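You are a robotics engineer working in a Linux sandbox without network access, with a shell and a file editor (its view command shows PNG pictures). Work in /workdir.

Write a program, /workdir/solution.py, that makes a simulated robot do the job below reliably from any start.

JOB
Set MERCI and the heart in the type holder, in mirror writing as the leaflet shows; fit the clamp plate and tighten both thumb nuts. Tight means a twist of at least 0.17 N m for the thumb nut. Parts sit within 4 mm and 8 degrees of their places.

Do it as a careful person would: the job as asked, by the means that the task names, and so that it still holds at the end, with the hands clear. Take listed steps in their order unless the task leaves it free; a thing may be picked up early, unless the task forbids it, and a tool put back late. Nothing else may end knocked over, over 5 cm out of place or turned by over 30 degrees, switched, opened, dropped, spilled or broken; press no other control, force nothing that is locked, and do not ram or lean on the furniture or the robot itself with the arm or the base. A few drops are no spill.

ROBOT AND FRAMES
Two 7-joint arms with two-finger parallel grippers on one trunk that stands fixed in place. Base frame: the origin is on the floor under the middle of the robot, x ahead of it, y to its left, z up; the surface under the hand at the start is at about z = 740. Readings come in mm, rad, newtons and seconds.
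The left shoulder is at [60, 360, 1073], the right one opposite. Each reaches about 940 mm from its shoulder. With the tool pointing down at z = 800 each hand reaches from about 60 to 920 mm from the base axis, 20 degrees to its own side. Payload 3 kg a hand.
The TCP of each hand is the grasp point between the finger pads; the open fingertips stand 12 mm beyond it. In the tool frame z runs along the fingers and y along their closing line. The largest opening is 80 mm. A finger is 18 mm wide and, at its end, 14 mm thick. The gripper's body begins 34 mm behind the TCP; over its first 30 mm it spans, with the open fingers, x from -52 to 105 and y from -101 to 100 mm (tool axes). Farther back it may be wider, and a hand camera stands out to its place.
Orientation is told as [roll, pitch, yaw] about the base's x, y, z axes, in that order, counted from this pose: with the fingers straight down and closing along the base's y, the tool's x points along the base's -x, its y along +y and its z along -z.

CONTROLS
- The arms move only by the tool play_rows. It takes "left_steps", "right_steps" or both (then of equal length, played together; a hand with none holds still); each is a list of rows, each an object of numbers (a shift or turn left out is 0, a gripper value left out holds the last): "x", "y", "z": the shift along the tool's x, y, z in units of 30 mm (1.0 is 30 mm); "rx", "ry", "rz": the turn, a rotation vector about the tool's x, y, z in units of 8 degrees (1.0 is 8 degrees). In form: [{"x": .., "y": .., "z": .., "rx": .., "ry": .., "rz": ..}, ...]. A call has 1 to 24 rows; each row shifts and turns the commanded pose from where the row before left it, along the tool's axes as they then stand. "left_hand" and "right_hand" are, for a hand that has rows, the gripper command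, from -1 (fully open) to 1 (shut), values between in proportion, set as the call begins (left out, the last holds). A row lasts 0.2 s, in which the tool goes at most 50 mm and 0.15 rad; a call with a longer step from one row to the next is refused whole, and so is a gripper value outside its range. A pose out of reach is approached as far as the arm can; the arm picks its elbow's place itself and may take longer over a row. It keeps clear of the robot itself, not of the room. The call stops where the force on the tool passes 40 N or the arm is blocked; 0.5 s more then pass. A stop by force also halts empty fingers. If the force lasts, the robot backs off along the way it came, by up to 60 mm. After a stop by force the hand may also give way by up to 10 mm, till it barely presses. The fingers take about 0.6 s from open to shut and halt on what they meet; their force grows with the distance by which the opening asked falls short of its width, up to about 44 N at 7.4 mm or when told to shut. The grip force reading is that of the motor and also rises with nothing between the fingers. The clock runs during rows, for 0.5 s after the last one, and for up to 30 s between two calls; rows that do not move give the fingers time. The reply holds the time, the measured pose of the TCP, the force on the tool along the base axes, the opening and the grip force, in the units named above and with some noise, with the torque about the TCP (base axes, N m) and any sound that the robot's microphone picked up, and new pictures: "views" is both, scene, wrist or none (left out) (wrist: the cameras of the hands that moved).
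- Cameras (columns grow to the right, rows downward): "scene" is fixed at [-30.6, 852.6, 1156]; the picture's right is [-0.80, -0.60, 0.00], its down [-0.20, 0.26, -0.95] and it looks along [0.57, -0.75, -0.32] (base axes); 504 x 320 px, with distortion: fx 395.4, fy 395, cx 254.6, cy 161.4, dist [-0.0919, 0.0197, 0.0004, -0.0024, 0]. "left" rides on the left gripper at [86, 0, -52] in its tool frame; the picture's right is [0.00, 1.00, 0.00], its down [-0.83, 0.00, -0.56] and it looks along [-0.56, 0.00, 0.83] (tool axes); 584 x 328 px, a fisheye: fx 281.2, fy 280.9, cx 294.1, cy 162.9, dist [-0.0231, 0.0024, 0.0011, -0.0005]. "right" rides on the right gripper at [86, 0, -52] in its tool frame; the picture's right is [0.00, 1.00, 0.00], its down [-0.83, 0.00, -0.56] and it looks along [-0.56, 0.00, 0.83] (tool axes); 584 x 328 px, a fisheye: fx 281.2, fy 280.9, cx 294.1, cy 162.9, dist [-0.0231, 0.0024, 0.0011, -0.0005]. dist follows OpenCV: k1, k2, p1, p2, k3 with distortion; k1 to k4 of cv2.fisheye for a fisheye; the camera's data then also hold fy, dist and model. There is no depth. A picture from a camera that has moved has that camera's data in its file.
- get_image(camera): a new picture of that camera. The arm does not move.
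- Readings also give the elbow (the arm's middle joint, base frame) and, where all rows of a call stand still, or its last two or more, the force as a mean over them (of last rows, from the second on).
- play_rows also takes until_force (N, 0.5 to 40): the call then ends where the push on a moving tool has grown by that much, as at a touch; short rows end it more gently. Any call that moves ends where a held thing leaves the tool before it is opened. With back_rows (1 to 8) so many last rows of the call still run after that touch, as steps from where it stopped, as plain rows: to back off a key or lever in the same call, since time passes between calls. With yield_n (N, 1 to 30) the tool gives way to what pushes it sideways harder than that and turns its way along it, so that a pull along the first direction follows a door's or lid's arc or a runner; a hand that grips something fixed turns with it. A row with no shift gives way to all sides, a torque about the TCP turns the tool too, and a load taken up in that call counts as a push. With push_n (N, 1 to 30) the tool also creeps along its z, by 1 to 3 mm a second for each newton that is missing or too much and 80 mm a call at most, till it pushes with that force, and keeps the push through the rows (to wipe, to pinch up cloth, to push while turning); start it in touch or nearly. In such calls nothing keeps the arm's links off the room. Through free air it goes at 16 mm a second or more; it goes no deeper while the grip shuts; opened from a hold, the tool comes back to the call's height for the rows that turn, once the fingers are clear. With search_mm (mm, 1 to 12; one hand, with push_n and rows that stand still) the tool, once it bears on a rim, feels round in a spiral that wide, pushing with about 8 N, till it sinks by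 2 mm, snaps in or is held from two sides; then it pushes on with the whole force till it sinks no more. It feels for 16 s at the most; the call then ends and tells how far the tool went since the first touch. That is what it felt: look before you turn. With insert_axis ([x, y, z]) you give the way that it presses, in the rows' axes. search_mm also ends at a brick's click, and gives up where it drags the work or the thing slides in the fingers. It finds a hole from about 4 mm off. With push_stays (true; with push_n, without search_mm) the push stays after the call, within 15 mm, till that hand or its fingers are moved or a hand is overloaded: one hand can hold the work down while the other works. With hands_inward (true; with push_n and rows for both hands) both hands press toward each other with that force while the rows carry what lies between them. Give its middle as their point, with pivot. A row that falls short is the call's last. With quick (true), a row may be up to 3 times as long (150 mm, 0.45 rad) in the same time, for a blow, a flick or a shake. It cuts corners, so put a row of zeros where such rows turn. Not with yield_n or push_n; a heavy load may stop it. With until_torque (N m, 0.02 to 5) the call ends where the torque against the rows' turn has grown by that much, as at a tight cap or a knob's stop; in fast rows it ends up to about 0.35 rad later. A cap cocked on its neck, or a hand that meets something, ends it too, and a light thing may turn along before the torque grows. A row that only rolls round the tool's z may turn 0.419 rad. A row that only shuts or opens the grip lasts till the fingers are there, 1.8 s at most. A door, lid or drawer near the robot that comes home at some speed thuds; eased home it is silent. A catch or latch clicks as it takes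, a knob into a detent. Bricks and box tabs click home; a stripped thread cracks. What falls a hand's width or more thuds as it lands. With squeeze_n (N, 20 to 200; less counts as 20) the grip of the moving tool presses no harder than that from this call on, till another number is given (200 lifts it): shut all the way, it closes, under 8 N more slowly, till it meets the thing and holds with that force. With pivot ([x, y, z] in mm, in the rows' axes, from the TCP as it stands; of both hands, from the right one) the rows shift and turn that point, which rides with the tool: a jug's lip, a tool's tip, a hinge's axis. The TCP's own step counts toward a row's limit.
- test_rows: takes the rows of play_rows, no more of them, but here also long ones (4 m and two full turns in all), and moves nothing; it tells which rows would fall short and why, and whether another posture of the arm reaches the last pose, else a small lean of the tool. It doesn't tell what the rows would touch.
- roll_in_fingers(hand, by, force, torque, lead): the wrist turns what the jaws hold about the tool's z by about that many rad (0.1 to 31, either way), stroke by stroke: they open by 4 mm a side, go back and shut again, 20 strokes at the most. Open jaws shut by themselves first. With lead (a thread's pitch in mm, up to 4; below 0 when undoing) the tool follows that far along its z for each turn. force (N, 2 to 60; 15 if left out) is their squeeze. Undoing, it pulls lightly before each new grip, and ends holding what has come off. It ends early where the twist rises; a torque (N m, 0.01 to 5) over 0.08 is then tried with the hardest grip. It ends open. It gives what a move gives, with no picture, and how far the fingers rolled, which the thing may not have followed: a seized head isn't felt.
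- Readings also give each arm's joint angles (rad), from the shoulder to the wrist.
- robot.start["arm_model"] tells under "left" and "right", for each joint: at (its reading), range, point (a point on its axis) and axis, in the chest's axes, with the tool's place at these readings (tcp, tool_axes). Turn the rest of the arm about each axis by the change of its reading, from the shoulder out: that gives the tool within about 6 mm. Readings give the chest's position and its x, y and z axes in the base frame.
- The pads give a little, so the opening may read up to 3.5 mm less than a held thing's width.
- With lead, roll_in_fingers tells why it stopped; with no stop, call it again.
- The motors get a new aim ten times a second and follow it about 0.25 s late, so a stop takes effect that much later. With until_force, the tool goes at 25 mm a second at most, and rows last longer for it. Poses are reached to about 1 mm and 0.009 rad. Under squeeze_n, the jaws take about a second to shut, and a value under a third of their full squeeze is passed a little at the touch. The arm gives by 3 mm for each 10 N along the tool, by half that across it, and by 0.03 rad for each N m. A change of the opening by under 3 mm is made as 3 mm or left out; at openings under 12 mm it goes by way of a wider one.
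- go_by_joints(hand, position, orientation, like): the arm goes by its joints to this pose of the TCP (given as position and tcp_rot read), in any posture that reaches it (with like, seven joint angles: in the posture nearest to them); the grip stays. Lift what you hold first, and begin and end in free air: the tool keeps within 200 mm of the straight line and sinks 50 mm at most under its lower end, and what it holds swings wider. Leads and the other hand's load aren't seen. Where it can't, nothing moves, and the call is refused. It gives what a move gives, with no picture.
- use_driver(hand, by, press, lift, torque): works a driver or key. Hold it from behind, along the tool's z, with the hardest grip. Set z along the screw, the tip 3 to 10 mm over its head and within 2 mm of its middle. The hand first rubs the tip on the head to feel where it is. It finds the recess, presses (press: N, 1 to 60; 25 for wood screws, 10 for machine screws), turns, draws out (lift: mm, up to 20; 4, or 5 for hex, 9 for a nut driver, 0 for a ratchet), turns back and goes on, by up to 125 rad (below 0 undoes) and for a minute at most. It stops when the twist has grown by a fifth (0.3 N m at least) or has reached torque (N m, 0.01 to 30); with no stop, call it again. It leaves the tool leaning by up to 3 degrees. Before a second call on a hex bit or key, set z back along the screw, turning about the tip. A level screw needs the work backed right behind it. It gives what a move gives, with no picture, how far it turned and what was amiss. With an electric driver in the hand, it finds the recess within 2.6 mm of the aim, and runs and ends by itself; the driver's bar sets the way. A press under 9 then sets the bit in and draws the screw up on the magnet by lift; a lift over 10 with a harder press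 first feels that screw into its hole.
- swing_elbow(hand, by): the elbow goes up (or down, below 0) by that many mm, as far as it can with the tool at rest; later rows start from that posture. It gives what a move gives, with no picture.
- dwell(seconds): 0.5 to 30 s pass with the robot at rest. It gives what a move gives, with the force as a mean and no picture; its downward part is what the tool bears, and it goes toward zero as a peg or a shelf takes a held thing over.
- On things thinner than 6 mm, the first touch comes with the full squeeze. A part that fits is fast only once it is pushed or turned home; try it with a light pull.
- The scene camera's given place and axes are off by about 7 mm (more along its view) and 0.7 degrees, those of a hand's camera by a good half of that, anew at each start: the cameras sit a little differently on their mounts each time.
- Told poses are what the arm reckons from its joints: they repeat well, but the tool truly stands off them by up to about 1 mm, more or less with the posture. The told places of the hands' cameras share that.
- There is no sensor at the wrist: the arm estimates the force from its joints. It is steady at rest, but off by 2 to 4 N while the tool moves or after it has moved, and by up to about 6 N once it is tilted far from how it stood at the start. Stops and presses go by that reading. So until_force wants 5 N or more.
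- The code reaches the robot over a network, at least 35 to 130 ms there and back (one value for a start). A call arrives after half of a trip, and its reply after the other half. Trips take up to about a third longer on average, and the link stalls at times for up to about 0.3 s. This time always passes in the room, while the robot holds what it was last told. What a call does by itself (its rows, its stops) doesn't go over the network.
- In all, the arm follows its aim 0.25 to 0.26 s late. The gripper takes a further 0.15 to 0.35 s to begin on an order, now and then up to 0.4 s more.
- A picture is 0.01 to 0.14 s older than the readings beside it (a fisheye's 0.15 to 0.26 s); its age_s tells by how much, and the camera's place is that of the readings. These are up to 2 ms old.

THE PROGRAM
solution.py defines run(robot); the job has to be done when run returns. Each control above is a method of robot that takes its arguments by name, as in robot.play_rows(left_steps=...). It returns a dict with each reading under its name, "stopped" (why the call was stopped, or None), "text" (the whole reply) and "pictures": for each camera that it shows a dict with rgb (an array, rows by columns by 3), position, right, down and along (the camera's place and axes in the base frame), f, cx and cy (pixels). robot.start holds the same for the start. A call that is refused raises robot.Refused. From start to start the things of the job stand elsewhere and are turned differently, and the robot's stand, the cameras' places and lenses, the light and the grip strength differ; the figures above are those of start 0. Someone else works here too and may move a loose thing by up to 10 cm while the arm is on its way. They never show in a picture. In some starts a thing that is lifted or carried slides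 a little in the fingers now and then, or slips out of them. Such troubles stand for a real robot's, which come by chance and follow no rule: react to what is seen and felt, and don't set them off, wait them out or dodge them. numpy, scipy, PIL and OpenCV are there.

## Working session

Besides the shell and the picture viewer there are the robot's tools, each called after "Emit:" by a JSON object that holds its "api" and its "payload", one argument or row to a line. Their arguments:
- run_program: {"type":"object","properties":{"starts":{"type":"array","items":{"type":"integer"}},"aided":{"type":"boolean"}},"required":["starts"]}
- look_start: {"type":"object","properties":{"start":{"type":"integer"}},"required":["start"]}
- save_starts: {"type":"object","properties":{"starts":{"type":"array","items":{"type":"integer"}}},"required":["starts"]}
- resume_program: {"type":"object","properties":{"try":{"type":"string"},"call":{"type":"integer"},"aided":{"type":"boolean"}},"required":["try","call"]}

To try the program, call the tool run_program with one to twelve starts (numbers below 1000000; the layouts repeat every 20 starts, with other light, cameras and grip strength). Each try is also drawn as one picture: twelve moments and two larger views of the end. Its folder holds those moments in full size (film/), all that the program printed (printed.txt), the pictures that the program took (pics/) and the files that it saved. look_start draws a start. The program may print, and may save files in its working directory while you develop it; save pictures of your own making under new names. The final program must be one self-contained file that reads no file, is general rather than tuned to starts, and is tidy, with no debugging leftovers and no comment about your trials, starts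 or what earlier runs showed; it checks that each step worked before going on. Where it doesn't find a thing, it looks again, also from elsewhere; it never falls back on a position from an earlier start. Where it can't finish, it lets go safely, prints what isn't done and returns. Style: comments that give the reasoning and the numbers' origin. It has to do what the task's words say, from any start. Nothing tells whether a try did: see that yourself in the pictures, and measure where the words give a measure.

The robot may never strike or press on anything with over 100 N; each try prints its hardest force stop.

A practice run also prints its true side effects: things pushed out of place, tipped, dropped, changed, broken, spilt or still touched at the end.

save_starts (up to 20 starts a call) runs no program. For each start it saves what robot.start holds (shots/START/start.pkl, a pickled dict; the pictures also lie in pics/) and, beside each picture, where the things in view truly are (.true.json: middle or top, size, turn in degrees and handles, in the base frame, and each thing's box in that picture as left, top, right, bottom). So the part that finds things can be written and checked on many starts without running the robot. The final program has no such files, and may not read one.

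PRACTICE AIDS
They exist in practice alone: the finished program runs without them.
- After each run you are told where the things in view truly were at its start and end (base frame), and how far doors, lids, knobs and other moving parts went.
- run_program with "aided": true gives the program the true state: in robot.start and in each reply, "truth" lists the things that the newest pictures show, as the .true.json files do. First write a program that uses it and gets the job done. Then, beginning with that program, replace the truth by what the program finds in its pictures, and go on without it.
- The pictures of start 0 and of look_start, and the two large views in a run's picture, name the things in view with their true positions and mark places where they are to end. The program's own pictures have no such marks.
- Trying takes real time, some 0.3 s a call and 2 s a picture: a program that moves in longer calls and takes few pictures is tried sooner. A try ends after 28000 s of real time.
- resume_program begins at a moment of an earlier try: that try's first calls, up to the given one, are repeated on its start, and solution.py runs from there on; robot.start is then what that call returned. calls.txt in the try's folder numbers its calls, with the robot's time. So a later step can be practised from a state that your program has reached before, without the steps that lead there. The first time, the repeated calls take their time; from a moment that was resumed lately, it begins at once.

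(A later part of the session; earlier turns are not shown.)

```bash
cd /workdir && cat src/60_grips.py src/debug.py; sed -n 1,290p src/70_job.py
```

```text
# ----------------------------------------------------------------------------- grips

# The fingers open this much wider than a thing: its place is known to about 1 mm.
PLAY = 9.0


@cache
def grip_places(kind, yaw, pitch, flush):
    """For a turn of the tool in a thing's frame: where the TCP may be, each place's cost, and the width gripped.

    A stamp is held by its body, clear of its foot. With flush, the fingers also stay behind its +x side,
    so that it can go right up to the stamp before it.
    """
    if kind in WIDTHS and yaw % 180 == 0:
        half, low, high, width = WIDTHS[kind] / 2, FOOT, FACE, 18.0
        keep_off = [(x, 0, FOOT + 2) for x in np.linspace(-half, half, 15)]
        keep_off += flush * [((half - 1.5) * np.cos(np.radians(yaw)), 0, z) for z in np.arange(FOOT, LETTER_TOP + 1)]
    else:
        half, low, high, width = {"nut": (4, 0, NUT_HEIGHT, 2 * NUT_RADIUS), "plate": (4, 0, PLATE_THICKNESS, 40.0)} \
            .get(kind) or (9, 0, FACE, WIDTHS[kind])
        keep_off = []
    places = np.array([(x, 0, z) for x in np.arange(-14, 14.1, 0.5) for z in np.arange(0, 40, 0.5)])
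    axes = (frame(pitch=pitch) @ FINGERS_DOWN)[:3, :3]

    def under_finger(points, length):
        x, _, z = np.moveaxis((np.reshape(points, (-1, 3)) @ axes)[None] - (places @ axes)[:, None], -1, 0)
        return (np.abs(x) < 9) & (z < FINGERTIP) & (z > FINGERTIP - length)

    ticks = (np.arange(10) + 0.5) / 10
    face = [(half * (2 * u - 1), 0, low + (high - low) * v) for u in ticks for v in ticks]
    area = under_finger(face, 18).mean(1) * 2 * half * (high - low)
    # 150 mm2 of pad hold any of the things safely; then the middle is best, and high is better than low.
    cost = 3 * ramp(area, 150, 0) + 0.03 * np.abs(places[:, 0]) - 0.002 * places[:, 2]
    order = [i for i in np.argsort(cost) if area[i] > 22]
    order = np.array(order)[~under_finger(keep_off, 46).any(1)[order]] if order else []
    return apply(frame(yaw=yaw), places[order]), cost[order], width


def grips(part, goal, fine):
    """Ways to hold a part as it lies and as it is to end: (cost, the part's pose, the tool's pose in its frame, width).

    Fine grips are those for the holder: fingers in front of and behind the row, and nearly upright.
    """
    yaws = (0,) if part.kind == "nut" else (0, 180) if fine or part.kind == "plate" else (0, 90, 180, 270)
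    pitches = (0, -10, 10, -20, 20) if fine or part.kind == "plate" else range(-180, 180, 4)
    # A nut is the same at every turn, the plate and the I are after half a turn.
    spins = range(0, 360, {"nut": 15, "plate": 180, "I": 180}.get(part.kind, 360))
    goal_level = Part(part.kind, goal).bottom
    # The fingertips go down to what the part rests on, or else stay above a board or the holder's rim beside it.
    levels = [part.bottom] + [level for level in (BOARD, TABLE + RIM + 1) if level > part.bottom + 1]
    for spin, yaw, pitch in itertools.product(spins, yaws, pitches):
        pose, turn = part.pose @ frame(yaw=spin), frame(yaw=yaw, pitch=pitch) @ FINGERS_DOWN
        here, there = (pose @ turn)[2, :3], (goal @ turn)[2, :3]
        # Leaning by over 53 degrees the wrist would touch the table, and far sooner about x, where the hand is wide.
        if max(here[2], there[2]) > -0.6 or abs(here[1]) > 0.55 or abs(there[1]) > 0.2:
            continue
        places, costs, width = grip_places(part.kind, yaw, pitch, fine)
        fingers = np.vstack([box.corners() for box in finger_boxes(width + PLAY)])

        def room(at, up, level):
            lowest = min((fingers @ up).min() - 1, (HAND_POINTS @ up).min() - 5)
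            return apply(at, places)[:, 2] + lowest >= level - 0.01

        fitting = [np.flatnonzero(room(goal, there, goal_level) & room(pose, here, level))[:1] for level in levels]
        for index in set(np.concatenate(fitting)):
            lean = np.degrees(np.arccos(-np.array([here[2], there[2]]).clip(-1, 1)))
            yield costs[index] + lean @ (0.02, 0.06 if fine else 0.02), pose, frame(places[index]) @ turn, width


class Plan:
    """How an arm takes a part (in a pose alike to its own) and where it puts it."""

    def __init__(self, arm, part, pose, grip, width, pick, goal, place):
        self.arm, self.part, self.pose, self.grip, self.width = arm, part, pose, grip, width
        self.pick, self.goal, self.place = pick, goal, place


def approach(way, points):
    """Where the open hand starts down to a waypoint, along its pads' plane."""
    closing = tool_frame(way)[:3, 1]
    along = UP - closing[2] * closing
    return way + np.r_[along / along[2] * max(30, lifted(way, points, 1)[2] - way[2]), 0, 0, 0]


def best_plan(bench, part, goals, fine, efforts):
    """The cheapest way to move a part to one of some goals, which differ by shift and yaw only, or None.

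    efforts gives, for each arm, a function that tells what it costs to start at a waypoint.
    """
    if not goals:
        return None
    things = bench.obstacles(part, 0.0)[1:]

    def risk(arm, way, points, views, least):
        top = approach(way, points)
        gap = arm.clearance([way, (way + top) / 2, top], things, points, least)
        if gap < least or arm.strain(top) > 2 or arm.clearance([way], bench.fixtures[:1], HAND_POINTS) < 2 \
                or arm.clearance([top], bench.obstacles(part), points) < 0:
            return np.inf
        # The things on the other work places are lower than 33 mm.
        low = apply(tool_frame(way), points)
        low = low[(low[:, 2] < TABLE + 33) & (HOLDER.at(bench.holder)[0].distance(low) > 30)]
        return 0.4 * max(0, 4 - gap) + 0.1 * doubtful(views, low)

    picks = [(cost + effort(way), arm, pose, grip, width, way) for cost, pose, grip, width in grips(part, goals[0], fine)
             for arm, effort in efforts.items() for way in arm.ways_for(pose @ grip)]
    best, least, ends = None, 30.0, {}
    for cost, arm, pose, grip, width, pick in sorted(picks, key=lambda entry: entry[0]):
        if cost >= least:
            break
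        points = hand_points(width + PLAY)
        cost += risk(arm, pick, points, part.views, 1.5)
        if cost >= least:
            continue
        key = arm, grip.tobytes()
        if key not in ends:
            ends[key] = [(2 * arm.strain(way) + 0.005 * rank, goal, way)
                         for rank, goal in enumerate(goals) for way in arm.ways_for(goal @ grip)]
        for more, goal, place in sorted(((c + abs(way[3] - pick[3]) / 400, goal, way) for c, goal, way in ends[key]),
                                        key=lambda entry: entry[0]):
            if cost + more < least:
                total = cost + more + risk(arm, place, points, bench.views, 0.4)
                if total < least:
                    best, least = Plan(arm, part, pose, grip, width, pick, goal, place), total
    return best

import pickle, time
K = np.r_[1, 1, 1, 57.3, 57.3, 57.3]
KEPT = []
T0 = time.time()
MAX_TROUBLES = 6
MAX_REAL = 2400
STOP_AT = "tighten"
class Abort(Exception): pass
def fmt(a):
    if isinstance(a, (float, np.floating)): return "%.2f" % a
    if isinstance(a, np.ndarray): return "[" + " ".join("%.1f" % v for v in a.ravel()) + "]"
    return str(a)
def log(*a):
    with open("log.txt", "a") as f: f.write("%4d %5.0f " % (ROBOT.n, ROBOT.t) + " ".join(map(fmt, a)) + "\n")
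    if a[0] == "STEP" and STOP_AT and a[1].startswith(STOP_AT): raise Abort
_view_init = View.__init__
def _init(self, eye, tool, gap, picture):
    _view_init(self, eye, tool, gap, picture)
    self.i, self.truth = ROBOT.pics - 1, ROBOT.last.get("truth")
    self.n, self.side = ROBOT.n, [k for k, p in ROBOT.last["pictures"].items() if p is picture][0]
View.__init__ = _init
def keep(tag, part, views, ref, boxes=()):
    KEPT.append(dict(tag=tag, n=ROBOT.n, kind=part and part.kind, pose=part and part.pose.copy(), ref=ref, boxes=[(b.low, b.high, b.pose) for b in boxes],
                     views=[dict(i=v.i, truth=v.truth, n=v.n, side=v.side, tool=v.tool, gap=v.gap, eye=dict(v.eye.__dict__)) for v in views]))
class Spy:
    pics = 0
    def __init__(self, robot): self.r, self.n, self.t, self.troubles, self.spent = robot, 0, 0, 0, 0
    def __getattr__(self, name):
        f = getattr(self.r, name)
        if name in ("start", "Refused"): return f
        def g(**k):
            self.n += 1
            if time.time() - T0 > MAX_REAL: raise Abort
            t0 = time.time(); r = f(**k); self.spent += time.time() - t0
            self.t = r.get("t", self.t) or self.t; self.last = r; self.pics += len(r.get('pictures') or ())
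            if name == "test_rows" and "fall short" in r["text"]: log("   test:", list(k)[0][:5], r["text"][:300].replace("\n", " "))
            if r.get("stopped") and "until_force" not in k: log("   stopped:", name, r["stopped"])
            for l in r['text'].split('\n'):
                if 'sound' in l or 'heard' in l: log('   SOUND', l)
            return r
        return g
_run, _print = run, print
def print(*a):
    _print(*a); log("PRINT", *a)
    ROBOT.troubles += a[0].startswith("Trying")
    if ROBOT.troubles >= MAX_TROUBLES: raise Abort
def run(robot):
    global ROBOT
    ROBOT = Spy(robot)
    try: _run(ROBOT)
    except Abort: _print("ABORTED")
    finally:
        import resource; log("real time", time.time() - T0, "in calls", ROBOT.spent, "MB", resource.getrusage(resource.RUSAGE_SELF).ru_maxrss // 1000)
        pickle.dump(KEPT, open("kept.pkl", "wb"))

# ----------------------------------------------------------------------------- the job

# Waypoints and openings of the left hand, above and in front of the leaflets; the right one mirrors them.
SURVEY = (((410, 400, 1060, 0, 22, 0), 80), ((490, 400, 1070, 0, 0, 0), 20),
          ((490, 130, 1070, 0, 0, 0), 50), ((410, 130, 1060, 0, 22, 0), 30))
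SURVEY_SHIFTS = ((0, 0), (-40, 60), (20, -60))
# The stamps stop the open fingers at 42 degrees either way from square to the row.
SWING = 31.0
# Half as much again as is asked; the pads slip at 0.35 N m.
TIGHT = 0.26


class Job:
    def __init__(self, robot):
        self.arms = [Arm(robot, "left"), Arm(robot, "right")]
        self.active = None          # the arm that is not parked
        self.bench = None
        self.surveys, self.misses, self.stale = 0, 0, True
        self.carrying = None        # the plan of the part in the hand
        self.failed = []            # the arms and waypoints of picks that went wrong
        self.efforts = {arm: partial(self.effort, arm) for arm in self.arms}
        self.tight = set()

    # -- getting about

    def obstacles(self):
        return self.bench.obstacles() if self.bench else []

    def engage(self, arm):
        """Let one arm work, or none; the other waits at the side."""
        if self.active not in (None, arm):
            self.active.park(self.obstacles())
        self.active = arm

    def effort(self, arm, way):
        """What speaks against an arm's going to a waypoint; a failure there counts against all like it, too."""
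        failures = [np.abs(way - failed) for other, failed in self.failed if other is arm]
        repeats = sum(int(off[:3].max() < 60) + int(off.max() < 20) for off in failures)
        return 2 * arm.strain(way) + 0.4 * (arm is not self.active) + abs(way[3] - arm.aim[3]) / 500 + 0.7 * repeats

    def look_at(self, target, distance, earlier=(), toward=None):
        """A picture of a place: from a given side, else 40 degrees off the earlier ones, else from above."""
        def unfit(side):
            if toward is None and earlier:
                return 15 * sum(max(0, side @ unit(view.origin - target) - 0.77) for view in earlier)
            return 8 * (1 - side @ (UP if toward is None else toward))

        options = []
        for arm, yaw, pitch, farther in itertools.product(self.arms, range(-180, 180, 30), (30, 15, 0, -15), (0, 40, 90)):
            pose = arm.viewpoint(target, distance + farther, yaw, pitch)
            options += [(unfit(-(pose @ arm.eye.mount)[:3, 2]) + farther / 60 + self.effort(arm, way), arm, way)
                        for way in arm.ways_for(pose)]
        obstacles, refusals = self.obstacles(), 0
        for _, arm, way in sorted(options, key=lambda option: option[0]):
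            points = arm.points
            if lifted(way, points)[2] == way[2] and arm.clearance([way], obstacles, points) > 0:
                self.engage(arm)
                path = arm.path_to(way, obstacles)
                if path:
                    return arm.follow(path, look=True)
                refusals += 1
                if refusals == 12:
                    break
        raise Trouble("no hand can get a close look at a thing")

    # -- finding things

    def survey(self):
        """Eight pictures from high up, from other places each time. The first ones also calibrate the cameras."""
        shift = np.r_[SURVEY_SHIFTS[self.surveys % len(SURVEY_SHIFTS)], 0, 0, 0, 0]
        self.surveys += 1
        self.engage(None)
        views = []
        for arm in self.arms:
            self.engage(arm)
            for way, opening in SURVEY:
                arm.spread(opening)
                views.append(arm.go(arm.mirrored(way + shift), self.obstacles(), look=True))
            arm.calibrated = arm.calibrated or calibrate(arm.eye, views[-len(SURVEY):]) > 0.85
            if not arm.calibrated:
                raise Trouble(f"the {arm.side} camera does not show the finger pads clearly")
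        return views

    def take_stock(self):
        views = self.survey()
        self.bench = self.bench or Bench(views)
        self.bench.views = views
        keep("survey", None, views, None)
        self.find_holder()
        self.bench.find_spots()
        if not self.having("plate"):
            self.find_plate()
        self.examine_spots()
        self.stale = False

    def having(self, kind):
        return [part for part in self.bench.known if part.kind == kind and part.named]

    def locate_holder(self, views, hidden=()):
        """Correct the holder's pose, which a push of 4 N shifts."""
        bench = self.bench
        pose, share = bench.fit_holder(views, "plate" in bench.fitted, hidden)
        log("holder", share, step_between(bench.holder, pose) * K)
        keep("holder", None, views, pose)
        if share < 0.4:
            raise Trouble("the holder is not where it was")
        bench.move_holder(pose)

    def find_holder(self):
        """Find the holder, and see how far the work in it has come."""
        bench = self.bench
        for pose in bench.holder_places():
            bench.move_holder(pose)
            middle = apply(pose, (0, 0, RIM))
            views = [self.look_at(middle, 180)]
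            views.append(self.look_at(middle, 180, views))
            # Whatever is in it, the outer edges are there.
            row = [ROW.at(pose)]
            pose, share = max((bench.fit_holder(views, plated, row) for plated in (False, True)), key=lambda fit: fit[1])
            log("find holder", share, pose[:3, 3], yaw_of(pose))
            keep("holder", None, views, pose)
            if share > 0.5:
                bench.move_holder(pose)
                bench.fitted = {}
                for name in SEATS:
                    if not self.in_place(name, views) and "plate" not in bench.fitted:
                        break
                return
        raise Trouble("the holder was not found")

    def find_plate(self):
        bench = self.bench
        for pose in bench.plate_places():
            plate = Part("plate", pose)
            plate.views.append(self.look_at(plate.centre, 200))
            plate.views.append(self.look_at(plate.centre, 180, plate.views))
            neighbours = bench.neighbours(plate.centre)
            plate.refit(plate.views, neighbours)
            plate.refit(plate.views, neighbours, ALL)
            flat = Part("plate", rested("plate", plate.pose), plate.views)
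            flat.settle((TABLE, BOARD, TABLE + RIB_TOP), neighbours)
            log("plate", plate.likeness, flat.likeness, plate.pose[:3, 3], flat.pose[:3, 3], tilt_of(plate.pose))
            # It is taken to lean on something only where that fits clearly better.
            plate = plate if plate.likeness > flat.likeness + 0.2 else flat
            keep("plate", plate, plate.views, pose, neighbours)
            if plate.likeness > 0.6:
                if plate is flat and abs(plate.bottom - TABLE - RIB_TOP) < 1:
                    bench.ribs = bench.ribs or [RIBS.at(plate.pose)]
                bench.loose.append(plate)
                return
        raise Trouble("the clamp plate was not found")

    def examine_spots(self):
        """Look at the spots, nearest to the holder first, till all parts and whatever stands by them are known."""
        bench = self.bench
        while True:
            unnamed = sum(part.hidden for part in bench.loose)
            complete = sum(not self.having(kind) for kind in WORD) <= unnamed and len(self.having("nut")) >= 2
            # The job's things begin within 480 mm of the holder; what lies farther off is searched after a miss.
            wanted = [spot for spot in bench.spots if distance_from(bench.parts(), spot) < 60
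                      or not complete and (self.misses or np.linalg.norm(spot - bench.holder[:3, 3]) < 480)]
            if not wanted:
                return complete or self.miss("not all stamps and nuts were found")
            self.examine(wanted[0])

    def miss(self, what):
        """A thing may have been moved, or taken for another: so every second time all are looked at anew."""
        self.misses += 1
        if self.misses % 2 == 0:
            self.bench.loose = [part for part in self.bench.loose if part.kind == "plate"]
        raise Trouble(what)

    def examine(self, spot):
        bench = self.bench
        neighbours = bench.neighbours(spot)
        views = [self.look_at(spot, 150)]
        views.append(self.look_at(spot, 135, views))
        part = recognise(views, spot, neighbours)
        found = part.settle(LEVELS, neighbours)
        # A thing that lies or leans, or fits badly, gets two more looks, one of them at its face.
        if part.likeness > 0.5 and not (found and part.named and tilt_of(part.pose) < 1):
            views.append(self.look_at(part.centre, 135, toward=part.pose[:3, 2]))
            views.append(self.look_at(part.centre, 135, views))
            part = recognise(views, part.centre, neighbours)
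            found = part.settle(LEVELS, neighbours)
        log("examine", spot, part.kind, found, part.likeness, part.marked, part.centre, yaw_of(part.pose), tilt_of(part.pose))
        keep("examine", part, views, frame(spot), neighbours)
        bench.spots = [other for other in bench.spots if other is not spot]
        # Among the things nearby is a brass bead with a hole, 18 mm across, that fills 0.6 of a nut's outline.
        if found and (part.kind != "nut" or part.likeness > 0.75):
            bench.loose.append(part)
            bench.spots = [other for other in bench.spots if distance_from(part.boxes(), other) > 6]
        elif part.likeness > 0.3:
            bench.clutter.append(spot)

    def in_place(self, name, views):
        """Whether the views show a part at its seat in the holder. If so, it counts as fitted from now on."""
        bench = self.bench
        bench.fitted.pop(name, None)
        seat = bench.holder @ SEATS[name]
        part = Part(name.split()[0], seat)
        if name in WORD:
            # In the row only the faces show clearly.
            patches = [Patch(view, part.centre, ()) for view in views]
            starts = [seat @ frame((x, 0, 0)) for x in (0, -2)]
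            part.marked, _, part.pose = best_of([climb(marking_match, name, pose, patches, (0.8, 0.4, 0.2), SLIDING)
                                                 for pose in starts], 1)[0]
            clear = part.named
        else:
            heights = (0,) if name == "plate" else np.arange(0, NUT_STARTED - NUT_HOME + 1, 2)
            leeway = ON_LEVEL if name == "plate" else np.array([0.3, 0.3, 2, 1e-3, 1e-3, 1e-3])
            part.pose, share = max((align([part.shape], seat @ frame((0, 0, z)), views, leeway, (3, 2), bench.parts())
                                    for z in heights), key=lambda fit: fit[1])
            part.likeness = share
            top = apply(part.pose, circle(7.5, NUT_HEIGHT))
            clear = share > 0.6 if name == "plate" else share > 0.4 and chart(views, top[None], "yellow").mean() > 0.4
        off = step_between(seat, part.pose)
        log("in place", name, part.likeness, part.marked, off * K)
        keep("place", part, views, seat)
        if clear and np.hypot(*off[:2]) < 3.5 and abs(off[5]) < 0.1:
            bench.fitted[name] = part
        return name in bench.fitted

    # -- moving things

    def plan(self, part, goals, fine):
        """A plan that the robot agrees to, with the arm brought over the part, and the view from there."""
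        for _ in range(8):
            plan = best_plan(self.bench, part, goals, fine, self.efforts)
            if plan is None:
                break
            arm, points = plan.arm, hand_points(plan.width + PLAY)
            log("plan", part.kind, fine, arm.side, plan.pick, plan.place, plan.grip[:3, 3])
            self.engage(arm)
            arm.spread(plan.width + PLAY)
            start, end = approach(plan.pick, points), approach(plan.place, points)
            across = next(arm.route(start, end, self.obstacles(), points), None)
            path = across and arm.path_to(start, self.obstacles(), [plan.pick, start] + across + [plan.place])
            if path:
                return plan, arm.follow(path, look=True)
            self.failed += 2 * [(arm, plan.pick)]
        return None, None

    def pick_up(self, plan, view):
        """Take a part after a last look at it, since it may have been moved meanwhile."""
        arm, part, bench = plan.arm, plan.part, self.bench
        bench.loose.remove(part)
        part.pose = plan.pose
        # A flat view tells distance badly, so then the earlier ones help.
        views = [view] + (part.views if plan.pick[4] < -10 else [])
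        free = (1, 1, 0, 0, 0, 0) if part.kind == "nut" else SLIDING
        found = part.refit(views, bench.neighbours(part.centre), free)
        log("last look", part.kind, found, part.likeness, part.marked, step_between(plan.pose, part.pose) * K)
        keep("last", part, views, plan.pose)
        if not found or apart(part.pose, plan.pose) > 4:
            raise Trouble(f"the {part.kind} is not where it was")
        self.failed.append((arm, plan.pick))
        plan.pick = waypoint(part.pose @ plan.grip, plan.pick[3])
        arm.move([approach(plan.pick, arm.points)])
        if arm.press(plan.pick, 3.0, 8.0) > 2.5:
            raise Trouble(f"the fingers met something on their way to the {part.kind}")
        arm.spread(0, squeeze_n=200)
        log("grip", arm.gap, plan.width, arm.where - plan.pick)
        if abs(arm.gap - plan.width) > 2.5:
            arm.spread(plan.width + PLAY)
            raise Trouble(f"the fingers did not get the {part.kind}")
        # The pads centre and square the part; along them it stays where it was.
        off = (inverse(plan.grip) @ inverse(part.pose) @ arm.pose)[:3, 3]
        plan.grip = plan.grip @ frame(off * (1, 0, 1))
        arm.load = part.shape.at(inverse(plan.grip))
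        self.carrying = plan
        arm.move([approach(plan.pick, arm.points)], 15.0)
        self.check_hold(arm.rise(2, look=True))

    def check_hold(self, view):
        """Measure how the part sits in the fingers."""
        plan = self.carrying
        arm, part = plan.arm, plan.part
        # Brass mirrors what is near, so edges tell more than colours.
        shape = part.shape.moved(inverse(plan.grip))
        if part.kind == "plate":
            # It is long enough to show its depth and tilt in one view.
            leeways = [np.array([1.5, 0.3, 1.5, 1e-3, 0.05, 0.02])] * 3
        else:
            # A small part is a little off along the pads, or has slid down them: one view can't tell both at once.
            leeways = [np.array([x, 0.3, z, 1e-3, 1e-3, 1e-3]) for x, z in ((1.5, 0.1), (0.2, 1.5), (0.2, 1.5))]
        fits = [align([shape], arm.pose @ frame((0, 0, z)), [view], leeway) for z, leeway in zip((0, 2, 4), leeways)]
        pose, share = max(fits, key=lambda fit: fit[1] + 0.15 * (fit is fits[0]))
        part.pose = pose @ inverse(plan.grip)
```

```bash
cd /workdir && sed -n 290,580p src/70_job.py; cat dev/mock.py dev/sub.py dev/kept.py dev/pick.py dev/t37.py
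```

```text
        part.pose = pose @ inverse(plan.grip)
        log("hold", part.kind, share, step_between(arm.pose, pose) * K, arm.gap)
        keep("hold", part, [view], arm.pose @ inverse(plan.grip))
        if share < 0.4 or abs(arm.gap - plan.width) > 2.5 or np.linalg.norm(step_between(arm.pose, pose)[:3]) > 4.5:
            raise Trouble(f"the {part.kind} has slid in the fingers")
        plan.grip = inverse(part.pose) @ arm.pose
        arm.load = part.shape.at(inverse(plan.grip))

    def release(self):
        plan, self.carrying = self.carrying, None
        plan.arm.load = []
        plan.arm.spread(plan.width + PLAY)

    def stagings(self, part):
        """Lists of poses on the free table for a part: upright, else lying where it can be stood up next."""
        bench, kind = self.bench, part.kind
        places = bench.free_places(part)

        def poses(turn):
            return [frame(place, yaw) @ resting(kind, turn) for place in places for yaw in range(0, 360, 30)]

        # Let go at a slant of 10 degrees, a stamp rocks upright; the narrowest would fall over at 20.
        slants = [frame(**{axis: angle}) for angle in (10, -10) for axis in ("pitch", "roll")]
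        upright = [poses(turn) for turn in [frame()] + slants * (kind in WIDTHS)]
        yield from upright
        for spin in range(0, 360, 90) if kind in WIDTHS else ():
            lying = poses(frame(pitch=90) @ frame(yaw=spin))
            if best_plan(bench, part, lying, False, self.efforts):
                # A stamp can't be stood up from behind: its face has to point roughly at the robot or sideways.
                yield [pose for pose in lying[:60] if pose[0, 2] < 0.6
                       and any(best_plan(bench, Part(kind, pose), goals, False, self.efforts) for goals in upright)]

    def stage(self, part):
        """Move a part that can't go straight into the holder to a free place."""
        for goals in self.stagings(part):
            plan, view = self.plan(part, goals, False)
            if plan:
                break
        else:
            raise Trouble(f"no hand can take the {part.kind}")
        self.pick_up(plan, view)
        arm = plan.arm
        self.check_hold(arm.go(lifted(plan.place, arm.points, 2), self.obstacles(), look=True))
        place = waypoint(plan.goal @ plan.grip, plan.place[3])
        arm.move([raised(place, 12)], 10.0)
        if arm.press(raised(place, -1.5)) > 5:
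            raise Trouble(f"something is in the way where the {part.kind} was to go")
        self.release()
        arm.rise()
        self.failed.pop()
        if part.kind == "plate":
            raise Trouble("the plate had to be moved")
        self.bench.spots.insert(0, Part(part.kind, plan.goal).centre)
        self.examine(self.bench.spots[0])

    def fetch(self, kind, seats):
        """Pick a part up in a grip that suits one of its seats in the holder, and tell which seat."""
        bench = self.bench
        for part in list(bench.loose):
            if part.kind != kind and distance_from(HOLDER.at(bench.holder)[:1], part.centre) < 16 and part.bottom > BOARD + 3:
                self.stage(part)        # it has fallen into the holder or onto it
        for _ in range(5):
            parts = sorted((part for part in self.having(kind) if part in bench.loose), key=lambda part: -part.marked)
            for part in parts:
                plan, view = self.plan(part, [bench.holder @ seat for seat in seats], True)
                if plan:
                    self.pick_up(plan, view)
                    return inverse(bench.holder) @ plan.goal
            if not parts and kind in WIDTHS:
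                parts = sorted((part for part in bench.loose if part.hidden),
                               key=lambda part: abs(WIDTHS[part.kind] - WIDTHS[kind]))
            if not parts:
                self.miss(f"the {kind} was not found")
            self.stage(parts[0])
        raise Trouble(f"the {kind} could not be brought into a good grip")

    def insert(self, seat, entries):
        """Bring the part in the hand down into a seat in the holder.

        Its way leads through narrow places; each is given by its height over the seat and by how far along
        the slot the part is best off the seat there. Where it sticks, the robot feels for the way in.
        """
        plan, bench = self.carrying, self.bench
        arm = plan.arm

        def way(height, along=0.0):
            return waypoint(bench.holder @ frame((along, 0, height)) @ seat @ plan.grip, plan.place[3])

        # The plate would hide the holder, so with it the camera looks from beside the row.
        above = lifted(way(0, entries[0][1]), arm.points, 8)
        asides = [np.r_[bench.holder[:3, 1] * by, 0, 0, 0] for by in ((-50, 50, 0) if plan.part.kind == "plate" else (0,))]
        for _ in range(3):
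            path = next(filter(None, (arm.path_to(above + aside, self.obstacles(), [above]) for aside in asides)), None)
            if path is None:
                raise Trouble(f"the {arm.side} arm has no free way")
            view = arm.follow(path, look=True)
            self.check_hold(view)
            self.locate_holder([view], plan.part.boxes(1.0))
            over = way(entries[0][0] + 4, entries[0][1])
            arm.move([np.r_[over[:2], arm.aim[2], over[3:]], over], 10.0)
            for (height, along), (deeper, _) in zip(entries, entries[1:] + [(-3.5, 0)]):
                arm.move([np.r_[way(0, along)[:2], arm.aim[2], way(0)[3:]]])
                for feel in (True, False):
                    arm.press(np.r_[arm.aim[:2], way(deeper + 2)[2], arm.aim[3:]], 1.5)
                    short = arm.where[2] - way(max(0, deeper + 2))[2]
                    log("press", plan.part.kind, height, short, (inverse(bench.holder @ seat) @ arm.pose @ inverse(plan.grip))[:3, 3], arm.reading("ft_force"))
                    if short < 2 or not feel:
                        break
                    arm.play([{}] * 3, push_n=9, search_mm=3)
                    log("search", arm.reply["stopped"], arm.reply["text"].split("\n")[-3:])
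                    arm.aim = arm.where
                if short >= 2:
                    break
            else:
                return
            arm.move([np.r_[arm.aim[:2], above[2], arm.aim[3:]]], 5.0)
        raise Trouble(f"the {plan.part.kind} did not go in")

    def leave(self, name):
        """Let go of the part in its seat, and see that it is there."""
        plan, bench = self.carrying, self.bench
        arm, part = plan.arm, plan.part
        # Feeling its way in, the part may have dragged the holder along.
        dragged = np.r_[(arm.pose @ inverse(plan.grip) - bench.holder @ SEATS[name])[:2, 3], 0]
        self.release()
        view = arm.rise(15, look=True)
        bench.move_holder(frame(dragged) @ bench.holder)
        if name == "plate":
            bench.fitted[name] = part
        self.locate_holder([view], [] if name == "plate" else part.shape.at(bench.holder @ SEATS[name], 1.0))
        if not self.in_place(name, [view]):
            raise Trouble(f"the {part.kind} does not sit right")
        self.failed.pop()

    # -- the steps

    def set_stamp(self, name):
        """Each stamp goes in 6 mm off the one before and is slid up to it; the last one takes the gap that is left."""
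        last = name == WORD[-1]
        entry = frame((0 if last else -6, 0, 0)) @ SEATS[name]
        self.fetch(name, [entry])
        self.insert(entry, [(LETTER_TOP, -2.5 * last), (RIM - SLOT_FLOOR, 0)])
        arm = self.carrying.arm
        if not last:
            reached = (inverse(self.bench.holder @ SEATS[name]) @ arm.pose @ inverse(self.carrying.grip))[0, 3]
            arm.move([raised(arm.where, 0.5)])
            # A millimetre too far only shifts the holder, and makes sure that the row is closed.
            arm.press(arm.aim + np.r_[self.bench.holder[:3, 0] * (1.2 - reached), 0, 0, 0], 1.0)
        self.leave(name)

    def fit_plate(self, name):
        """The window passes over the letters, which are packed toward +x, before the holes meet the studs."""
        seat = self.fetch(name, [SEATS[name] @ frame(yaw=yaw) for yaw in (0, 180)])
        self.insert(seat, [(SLOT_FLOOR + LETTER_TOP - RIM, 0.7), (STUD_TIP - RIM, 0)])
        self.leave(name)

    def start_nut(self, name):
        seat = self.fetch("nut", [SEATS[name] @ frame((0, 0, NUT_STARTED - NUT_HOME), flip + yaw)
                                  for yaw in (0, 20, -20) for flip in (0, 180)])
        self.insert(seat, [(STUD_TIP - NUT_STARTED, 0)])
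        self.leave(name)
        self.tight.discard(name)

    def straddle(self, name):
        """Bring open fingers down round a nut on its stud, square to the row. Returns the arm and that waypoint."""
        bench = self.bench
        points = hand_points(2 * NUT_RADIUS + PLAY)

        def pose(flip):
            return bench.holder @ SEATS[name] @ frame((0, 0, FINGERTIP + 2.5), flip) @ FINGERS_DOWN

        options = [(sum(self.effort(arm, turned(way, by)) for by in (-SWING, SWING)), arm, flip, way)
                   for arm in self.arms for flip in (0, 180) for way in arm.ways_for(pose(flip))]
        for cost, arm, flip, way in sorted(options, key=lambda option: option[0]):
            sweep = [turned(way, by) for by in np.linspace(-SWING, SWING, 5)]
            if cost == np.inf or arm.clearance(sweep, bench.obstacles(bench.fitted[name], 0.0), points) < 0:
                continue
            self.engage(arm)
            arm.spread(2 * NUT_RADIUS + PLAY)
            path = arm.path_to(raised(way, 35), self.obstacles(), sweep)
            if path:
                self.nut_height(name, arm.follow(path, look=True))
                way = waypoint(pose(flip), way[3])
                arm.move([raised(way, 30)])
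                if arm.press(way, 3.0, 8.0) > 2:
                    self.failed.append((arm, turned(way, SWING)))
                    raise Trouble("the fingers met something on their way to a nut")
                return arm, way
        raise Trouble("no hand can turn a nut there")

    def nut_height(self, name, view):
        """See that a nut is on its stud, and tell how far above the plate."""
        self.locate_holder([view])
        if not self.in_place(name, [view]):
            raise Trouble("a nut is not on its stud")
        return self.bench.fitted[name].bottom - TABLE - NUT_HOME

    def tighten(self, name):
        """Turn a nut clockwise, stroke by stroke, till the torque is reached with the nut down on the plate."""
        for _ in range(6):
            arm, way = self.straddle(name)
            for _ in range(15):
                arm.move([turned(way, SWING)])
                stopped = arm.call("roll_in_fingers", hand=arm.side, by=np.radians(2 * SWING), force=30, torque=TIGHT, lead=PITCH)
                log("roll", stopped, arm.where - way, arm.gap, arm.reply["text"].split("\n")[-1:])
                arm.aim, arm.opening = arm.where, None
                arm.spread(2 * NUT_RADIUS + PLAY)
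                if stopped:
                    break
            arm.move([way])
            height = self.nut_height(name, arm.move([raised(way, 35)], 15.0, look=True))
            if stopped and "torque asked for" in stopped and height < 2.5:
                self.tight.add(name)
                return
        raise Trouble("a nut did not become tight")

    # -- the whole

    def let_go(self):
        """After trouble: put what the hand still holds back where it came from, and clear the table."""
        arm, plan = self.active, self.carrying
        if plan and arm.gap > 5:
            arm.rise(10)
            arm.go(lifted(plan.pick, arm.points, 10), self.obstacles())
            arm.press(raised(plan.pick, -1), 2.0)
        if plan:
            self.release()
        elif arm and arm.opening == 0:
            arm.spread(arm.gap + PLAY, squeeze_n=200)
        if arm:
            arm.rise(10)

    def remaining(self):
        """The steps that are still to do, in their order: (what, method, the part's name)."""
        fitted = self.bench.fitted if self.bench else {}
        steps = [(f"set the stamp {name}", self.set_stamp, name) for name in WORD]
        steps += [("fit the clamp plate", self.fit_plate, "plate")]
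        steps += [(f"put thumb {name} on its stud", self.start_nut, name) for name in NUTS]
        return [step for step in steps if step[2] not in fitted] \
            + [(f"tighten thumb {name}", self.tighten, name) for name in NUTS if name not in self.tight or name not in fitted]

    def work(self):
        # The hands start somewhere over the table: first up, above the leaflets, then aside.
        for arm in self.arms:
            arm.move([np.r_[arm.aim[:2], PARKED[2], arm.aim[3:]]])
            arm.park([])
        troubles = {}
        while self.remaining():
            what, step, name = self.remaining()[0]
            try:
                if self.stale:
                    self.let_go()
                    self.take_stock()
                else:
                    log("STEP", what)
                    step(name)
            except Trouble as trouble:
                print(f"Trying to {what}: {trouble}.")
                self.stale = True
                troubles[what] = troubles.get(what, 0) + 1
                if troubles[what] == 8:
                    return

    def finish(self):
        """Leave the hands empty and at the sides."""
        for _ in range(3):
            try:
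                self.let_go()
                return self.engage(None)
            except Trouble as trouble:
                print(f"Clearing the hands: {trouble}.")


def run(robot):
    job = Job(robot)
    try:
        job.work()
    except Trouble as trouble:
        print(f"Giving up: {trouble}.")
    job.finish()
    left = [step[0] for step in job.remaining()]
    print("Not done: " + "; ".join(left) + "." if left else "Done: the type is set and clamped.")
from kept import *
import time
np.set_printoptions(suppress=True,precision=1,linewidth=200)
class FakeRobot:
    def __init__(s,n): s.start=pickle.load(open('/workdir/shots/%d/start.pkl'%n,'rb'))
def job_of(run,which=0):
    K=kept(run); J=S.Job(FakeRobot(int(run.split('start')[1])%20))
    V=[k for k in K if k['tag']=='survey'][which]['V']; J.bench=S.Bench(V); J.bench.holder=[k for k in K if k['tag']=='holder'][0]['ref']
    for a in J.arms: a.aim=a.mirrored(S.PARKED)
    return J,K
def lying(kind,rest,place,yaw):
    pose=S.rested(kind,S.frame((0,0,750),yaw)@rest); p=S.Part(kind,pose); p.pose=S.frame((place[0]-p.centre[0],place[1]-p.centre[1],740-p.bottom))@pose; return p
def state(run,n):
    """Job and Bench as they were at call n (roughly)"""
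    K=[k for k in kept(run) if k['n']<=n]; J=S.Job(FakeRobot(int(run.split('start')[1])%20))
    J.bench=B=S.Bench([k for k in K if k['tag']=='survey'][0]['V']); B.views=[k for k in K if k['tag']=='survey'][-1]['V']
    B.holder=[k for k in K if k['tag']=='holder'][-1]['ref']
    for a in J.arms: a.aim=a.mirrored(S.PARKED)
    return J,B,K
def part_of(k):
    p=S.Part(k['kind'],k['pose'],k['V']); p.marked=0.9; return p
def sub(f,a,b,n=1):
    f='/workdir/src/'+f; s=open(f).read(); assert a in s,(f,a); open(f,'w').write(s.replace(a,b,n))
def between(f,a,b,new):
    """replace from the start of a up to the start of b"""
    f='/workdir/src/'+f; s=open(f).read(); i=s.index(a); j=s.index(b,i+1) if b else len(s); open(f,'w').write(s[:i]+new+s[j:])
import sys; sys.path.insert(0,'/workdir/dev')
from data import *
S=lib()
import json,functools
@functools.cache
def index(dir):
    fs=sorted(glob.glob(dir+'/pics/*t.json'),key=lambda f:int(f.split('/')[-1].split('_')[0])); fs=[f for f in fs if '/000_' not in f]
    return fs,np.array([json.load(open(f))['position'] for f in fs])
def find(dir,d):
    fs,P=index(dir)
    if 'i' in d: return fs[d['i']][:-4]+'png'
    return fs[np.argmin(np.linalg.norm(P-(d['tool']@d['eye']['told'])[:3,3],axis=1)+0.004*np.abs(np.array([int(f.split('/')[-1].split('_')[0]) for f in fs])-d['n']*1.2))][:-4]+'png'
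class Kept(dict):
    def __missing__(self,key):
        if key=='V':
            V=[]
            for d in self['views']:
                e=S.Eye.__new__(S.Eye); e.__dict__.update(d['eye'])
                if int(self['run'][:3])<=20: e.mount=S.frame((-0.2,0,1.5))@e.mount
                rgb=cv2.imread(find(self['dir'],d))[:,:,::-1].copy()
                v=S.View(e,d['tool'],d['gap'],{'rgb':rgb}); v.n=d['n']; v.side=d['side']; v.truth=d.get('truth'); V.append(v)
            return V
        if key=='B': return [S.Box(*np.c_[l,h],p) for l,h,p in self['boxes']]
        raise KeyError(key)
def kept(run):
    out=[]
    for f in sorted(glob.glob('/workdir/runs/%s/kept.pkl'%(run if '_' in run else run+'*'))):
        out+=[Kept(k,dir=f[:-9],run=f.split('/')[3]) for k in pickle.load(open(f,'rb'))]
    return out
def tiles(k,zoom=2,half=64):
    T=[]
    for v in k['V']:
        if k['tag']=='survey': im=draw(S,v,[],1)
        elif k['tag']=='holder': im=draw(S,v,[(S.HOLDER,k['ref'])],1)
        elif k['kind']=='plate': im=draw(S,v,[(S.PLATE,k['ref'],(0,255,0)),(S.PLATE,k['pose'])],1)
        else:
            p=S.Part(k['kind'],k['pose']); c=k['ref'][:3,3] if k['tag']=='examine' else p.centre
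            im=draw_part(S,v,[p],zoom,(c,half)); o=np.round(v.project(c))-half
            for h in p.shape.hulls if k['tag']!='examine' else []:
                q=(v.project(S.apply(k['ref'],h))-o+0.5)*zoom-0.5
                cv2.polylines(im,[cv2.convexHull(np.int32(q*16))],True,(0,255,0),1,cv2.LINE_AA,4)
        T.append(label(im,'%s %d %s %s'%(k['run'].replace('start',''),v.n,k['tag'],k['kind'])))
    return T
if __name__=='__main__':
    K=kept(sys.argv[1]); tags=sys.argv[2].split(','); a,b=(int(x) for x in sys.argv[3:5]) if len(sys.argv)>3 else (0,9999)
    T=[t for k in K if (k['tag'] in tags or '%s:%s'%(k['tag'],k['kind']) in tags) and a<=k['n']<=b for t in tiles(k)][:25]
    sheet(T,min(len(T),1300//max(t.shape[1] for t in T)))
# pick.py run:tag:n ...  -> montage
from kept import *
T=[]
for a in sys.argv[1:]:
    run,tag,n=a.split(':'); b,s=run.split('_')
    T+=[t for k in kept('%s_start%s'%(b,s)) if k['tag']==tag and k['n']==int(n) for t in tiles(k)]
sheet(T,min(len(T),1300//max(t.shape[1] for t in T)))
from mock import *
J,B,K=state('024_start13',255)
for n in 'MER': B.fitted[n]=S.Part(n,B.holder@S.SEATS[n])
p=part_of([k for k in K if k['tag']=='examine' and k['n']==250][0]); B.loose=[p]
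print(S.inverse(B.holder)@p.pose*[10,10,10,1],p.bottom)
things=B.obstacles(p,0.0)[1:]
for rest in [S.frame(),S.frame(pitch=10),S.frame(pitch=-10)]+[S.frame(pitch=90)@S.frame(yaw=s) for s in (0,90,180,270)]:
    G=list(S.grips(p,S.frame((0,0,740))@S.resting('C',rest),False)); print(len(G))
    for c,q,g,w in G[::max(1,len(G)//6)]:
        way=S.waypoint(q@g); pts=S.apply(q@g,S.hand_points(w+S.PLAY)); d=[b.distance(pts).min() for b in things]
        print('  ',round(c,2),way,g[:3,3],w,'min',round(min(d),1),np.argmin(d),len(things))
```

```bash
cd /workdir && ls runs | tail -12 && for d in runs/024_*; do echo "== $d: $(grep -c ' search ' $d/log.txt) searches, $(grep -c unwind $d/log.txt) unwind, $(grep -c ' swing ' $d/log.txt) swing"; grep -E 'press (nut|plate)|PRINT' $d/log.txt | cut -c1-130; done; du -sh runs; df -h /workdir | tail -1; nproc; free -g
```

```text
022_start7
023_start7
024_start0
024_start1
024_start11
024_start13
024_start16
024_start17
024_start2
024_start6
024_start7
024_start9
== runs/024_start0: 0 searches, 7 unwind, 4 swing
 129   256 PRINT Trying to set the stamp M: the M does not sit right.
 293   559 PRINT Trying to set the stamp I: the right arm did not get where it was sent (stopped in row 4 (right hand): the held t
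 372   696 PRINT Trying to set the stamp heart: the left arm did not get where it was sent (stopped in row 4 (left hand): the held
 443   806 press plate 21.50 0.49 [0.7 0.1 18.0] [-1.0 0.5 -0.7]
 445   810 press plate 15.50 -0.31 [-0.6 0.2 -0.3] [-0.4 0.6 0.5]
 460   833 press nut 4.00 -0.36 [-0.3 0.3 -0.4] [-1.4 0.8 0.6]
 474   855 press nut 4.00 -0.84 [0.2 0.1 -0.8] [-0.3 -0.2 1.6]
== runs/024_start1: 1 searches, 4 unwind, 1 swing
  98   188 PRINT Trying to set the stamp M: not all stamps and nuts were found.
 166   296 PRINT Trying to set the stamp M: the M does not sit right.
 211   359 PRINT Trying to set the stamp E: the right arm did not get where it was sent (stopped in row 4 (right hand): the held t
 308   515 PRINT Trying to set the stamp R: the R does not sit right.
 413   681 press plate 21.50 -0.07 [0.8 0.4 17.4] [-0.3 -0.5 -2.7]
 415   686 press plate 15.50 -0.27 [0.3 -0.0 -0.3] [-0.8 -0.4 0.2]
 430   709 press nut 4.00 -0.41 [0.0 0.1 -0.4] [0.0 -2.1 0.4]
 447   737 press nut 4.00 2.70 [0.1 0.1 2.7] [0.8 -0.2 1.0]
 449   756 press nut 4.00 -1.00 [-1.0 4.1 -1.0] [7.2 2.8 4.9]
== runs/024_start11: 0 searches, 1 unwind, 2 swing
 224   398 press plate 21.50 0.61 [1.1 0.0 18.1] [-0.4 -1.6 -0.6]
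 226   402 press plate 15.50 0.31 [0.0 0.3 0.3] [-0.5 -1.4 1.9]
 241   425 press nut 4.00 -0.74 [-0.4 -0.1 -0.7] [-1.6 -0.4 0.4]
 255   448 press nut 4.00 -0.10 [-0.2 0.4 -0.1] [0.0 0.3 0.1]
== runs/024_start13: 0 searches, 5 unwind, 2 swing
 154   283 PRINT Trying to set the stamp C: the left arm did not get where it was sent (stopped in row 20 (left hand): the held th
 208   365 PRINT Trying to set the stamp C: the right arm did not get where it was sent (stopped in row 8 (right hand): the held t
 254   433 PRINT Trying to set the stamp C: no hand can take the C.
 293   497 PRINT Trying to set the stamp C: no hand can take the C.
 339   568 PRINT Trying to set the stamp C: no hand can take the C.
 373   619 PRINT Trying to set the stamp C: no hand can take the C.
== runs/024_start16: 0 searches, 4 unwind, 2 swing
 146   261 PRINT Trying to set the stamp E: the E does not sit right.
 279   481 PRINT Trying to fit the clamp plate: the left arm did not get where it was sent (None).
 329   553 press plate 21.50 -0.05 [1.0 -0.1 17.5] [2.3 0.9 -2.7]
 331   558 press plate 15.50 -0.05 [0.1 0.6 -0.0] [0.8 0.5 -0.8]
 346   579 press nut 4.00 -0.78 [-0.2 -0.3 -0.8] [0.6 -0.5 -1.3]
 360   600 press nut 4.00 1.18 [-0.7 -0.3 1.2] [2.4 -1.3 -5.5]
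== runs/024_start17: 2 searches, 3 unwind, 7 swing
 230   425 press plate 21.50 0.05 [0.5 -0.3 17.6] [-0.8 1.1 -1.1]
 232   427 press plate 15.50 14.35 [-0.7 -0.3 14.4] [-0.5 5.3 -3.1]
 234   446 press plate 15.50 -1.05 [-0.6 -5.3 -1.0] [3.5 0.4 5.9]
 238   455 PRINT Trying to put thumb nut 1 on its stud: the right arm did not get where it was sent (None).
 293   538 press nut 4.00 -0.22 [0.2 0.5 -0.2] [-0.1 2.5 1.6]
 311   572 press nut 4.00 2.64 [0.2 -0.6 2.6] [-0.7 0.1 1.7]
 313   591 press nut 4.00 -1.66 [-4.1 2.8 -1.7] [-0.2 1.1 0.1]
== runs/024_start2: 0 searches, 0 unwind, 2 swing
 218   356 press plate 21.50 0.38 [1.2 0.0 17.9] [0.2 -0.6 1.3]
 220   360 press plate 15.50 0.48 [-0.4 -0.4 0.5] [-1.2 0.1 4.3]
 235   382 press nut 4.00 -0.22 [0.4 0.1 -0.2] [0.0 -0.5 0.8]
 249   404 press nut 4.00 -0.24 [-0.3 0.1 -0.2] [0.7 0.0 2.5]
== runs/024_start6: 1 searches, 3 unwind, 2 swing
 238   432 press plate 21.50 0.09 [1.1 -0.1 17.6] [-0.1 1.2 -0.2]
 240   437 press plate 15.50 0.19 [-0.2 0.4 0.2] [-1.0 1.0 1.0]
 255   460 press nut 4.00 3.17 [-0.4 0.1 3.2] [-0.1 -0.9 0.5]
 257   472 press nut 4.00 -1.03 [-6.2 5.1 -1.0] [-1.4 -9.0 12.3]
 271   495 press nut 4.00 1.79 [-0.8 0.4 1.8] [1.9 0.0 2.1]
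== runs/024_start7: 0 searches, 8 unwind, 7 swing
 105   199 PRINT Trying to set the stamp M: not all stamps and nuts were found.
 199   350 PRINT Trying to set the stamp E: the E does not sit right.
 273   478 PRINT Trying to set the stamp C: the C does not sit right.
 381   661 press plate 21.50 0.22 [0.2 0.3 17.7] [-2.8 -0.5 0.2]
 383   665 press plate 15.50 0.72 [-0.6 0.2 0.7] [-1.6 -0.8 5.4]
 403   704 press nut 4.00 0.50 [0.2 -0.2 0.5] [0.2 0.9 3.8]
 421   738 press nut 4.00 -0.19 [0.2 -0.4 -0.2] [-0.1 0.0 -1.8]
== runs/024_start9: 0 searches, 3 unwind, 6 swing
 242   422 PRINT Trying to fit the clamp plate: the left arm did not get where it was sent (stopped in row 3 (left hand): the held
 312   540 PRINT Trying to fit the clamp plate: the right arm did not get where it was sent (stopped in row 7 (right hand): the he
 351   600 PRINT Trying to fit the clamp plate: no hand can take the plate.
 385   645 PRINT Trying to fit the clamp plate: no hand can take the plate.
 419   692 PRINT Trying to fit the clamp plate: no hand can take the plate.
 452   739 PRINT Trying to fit the clamp plate: no hand can take the plate.
1.5G	runs
/dev/vda        252G  3.0G   79G   4% /
2
               total        used        free      shared  buff/cache   available
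Mem:               3           0           3           0           0           3
Swap:              0           0           0
```

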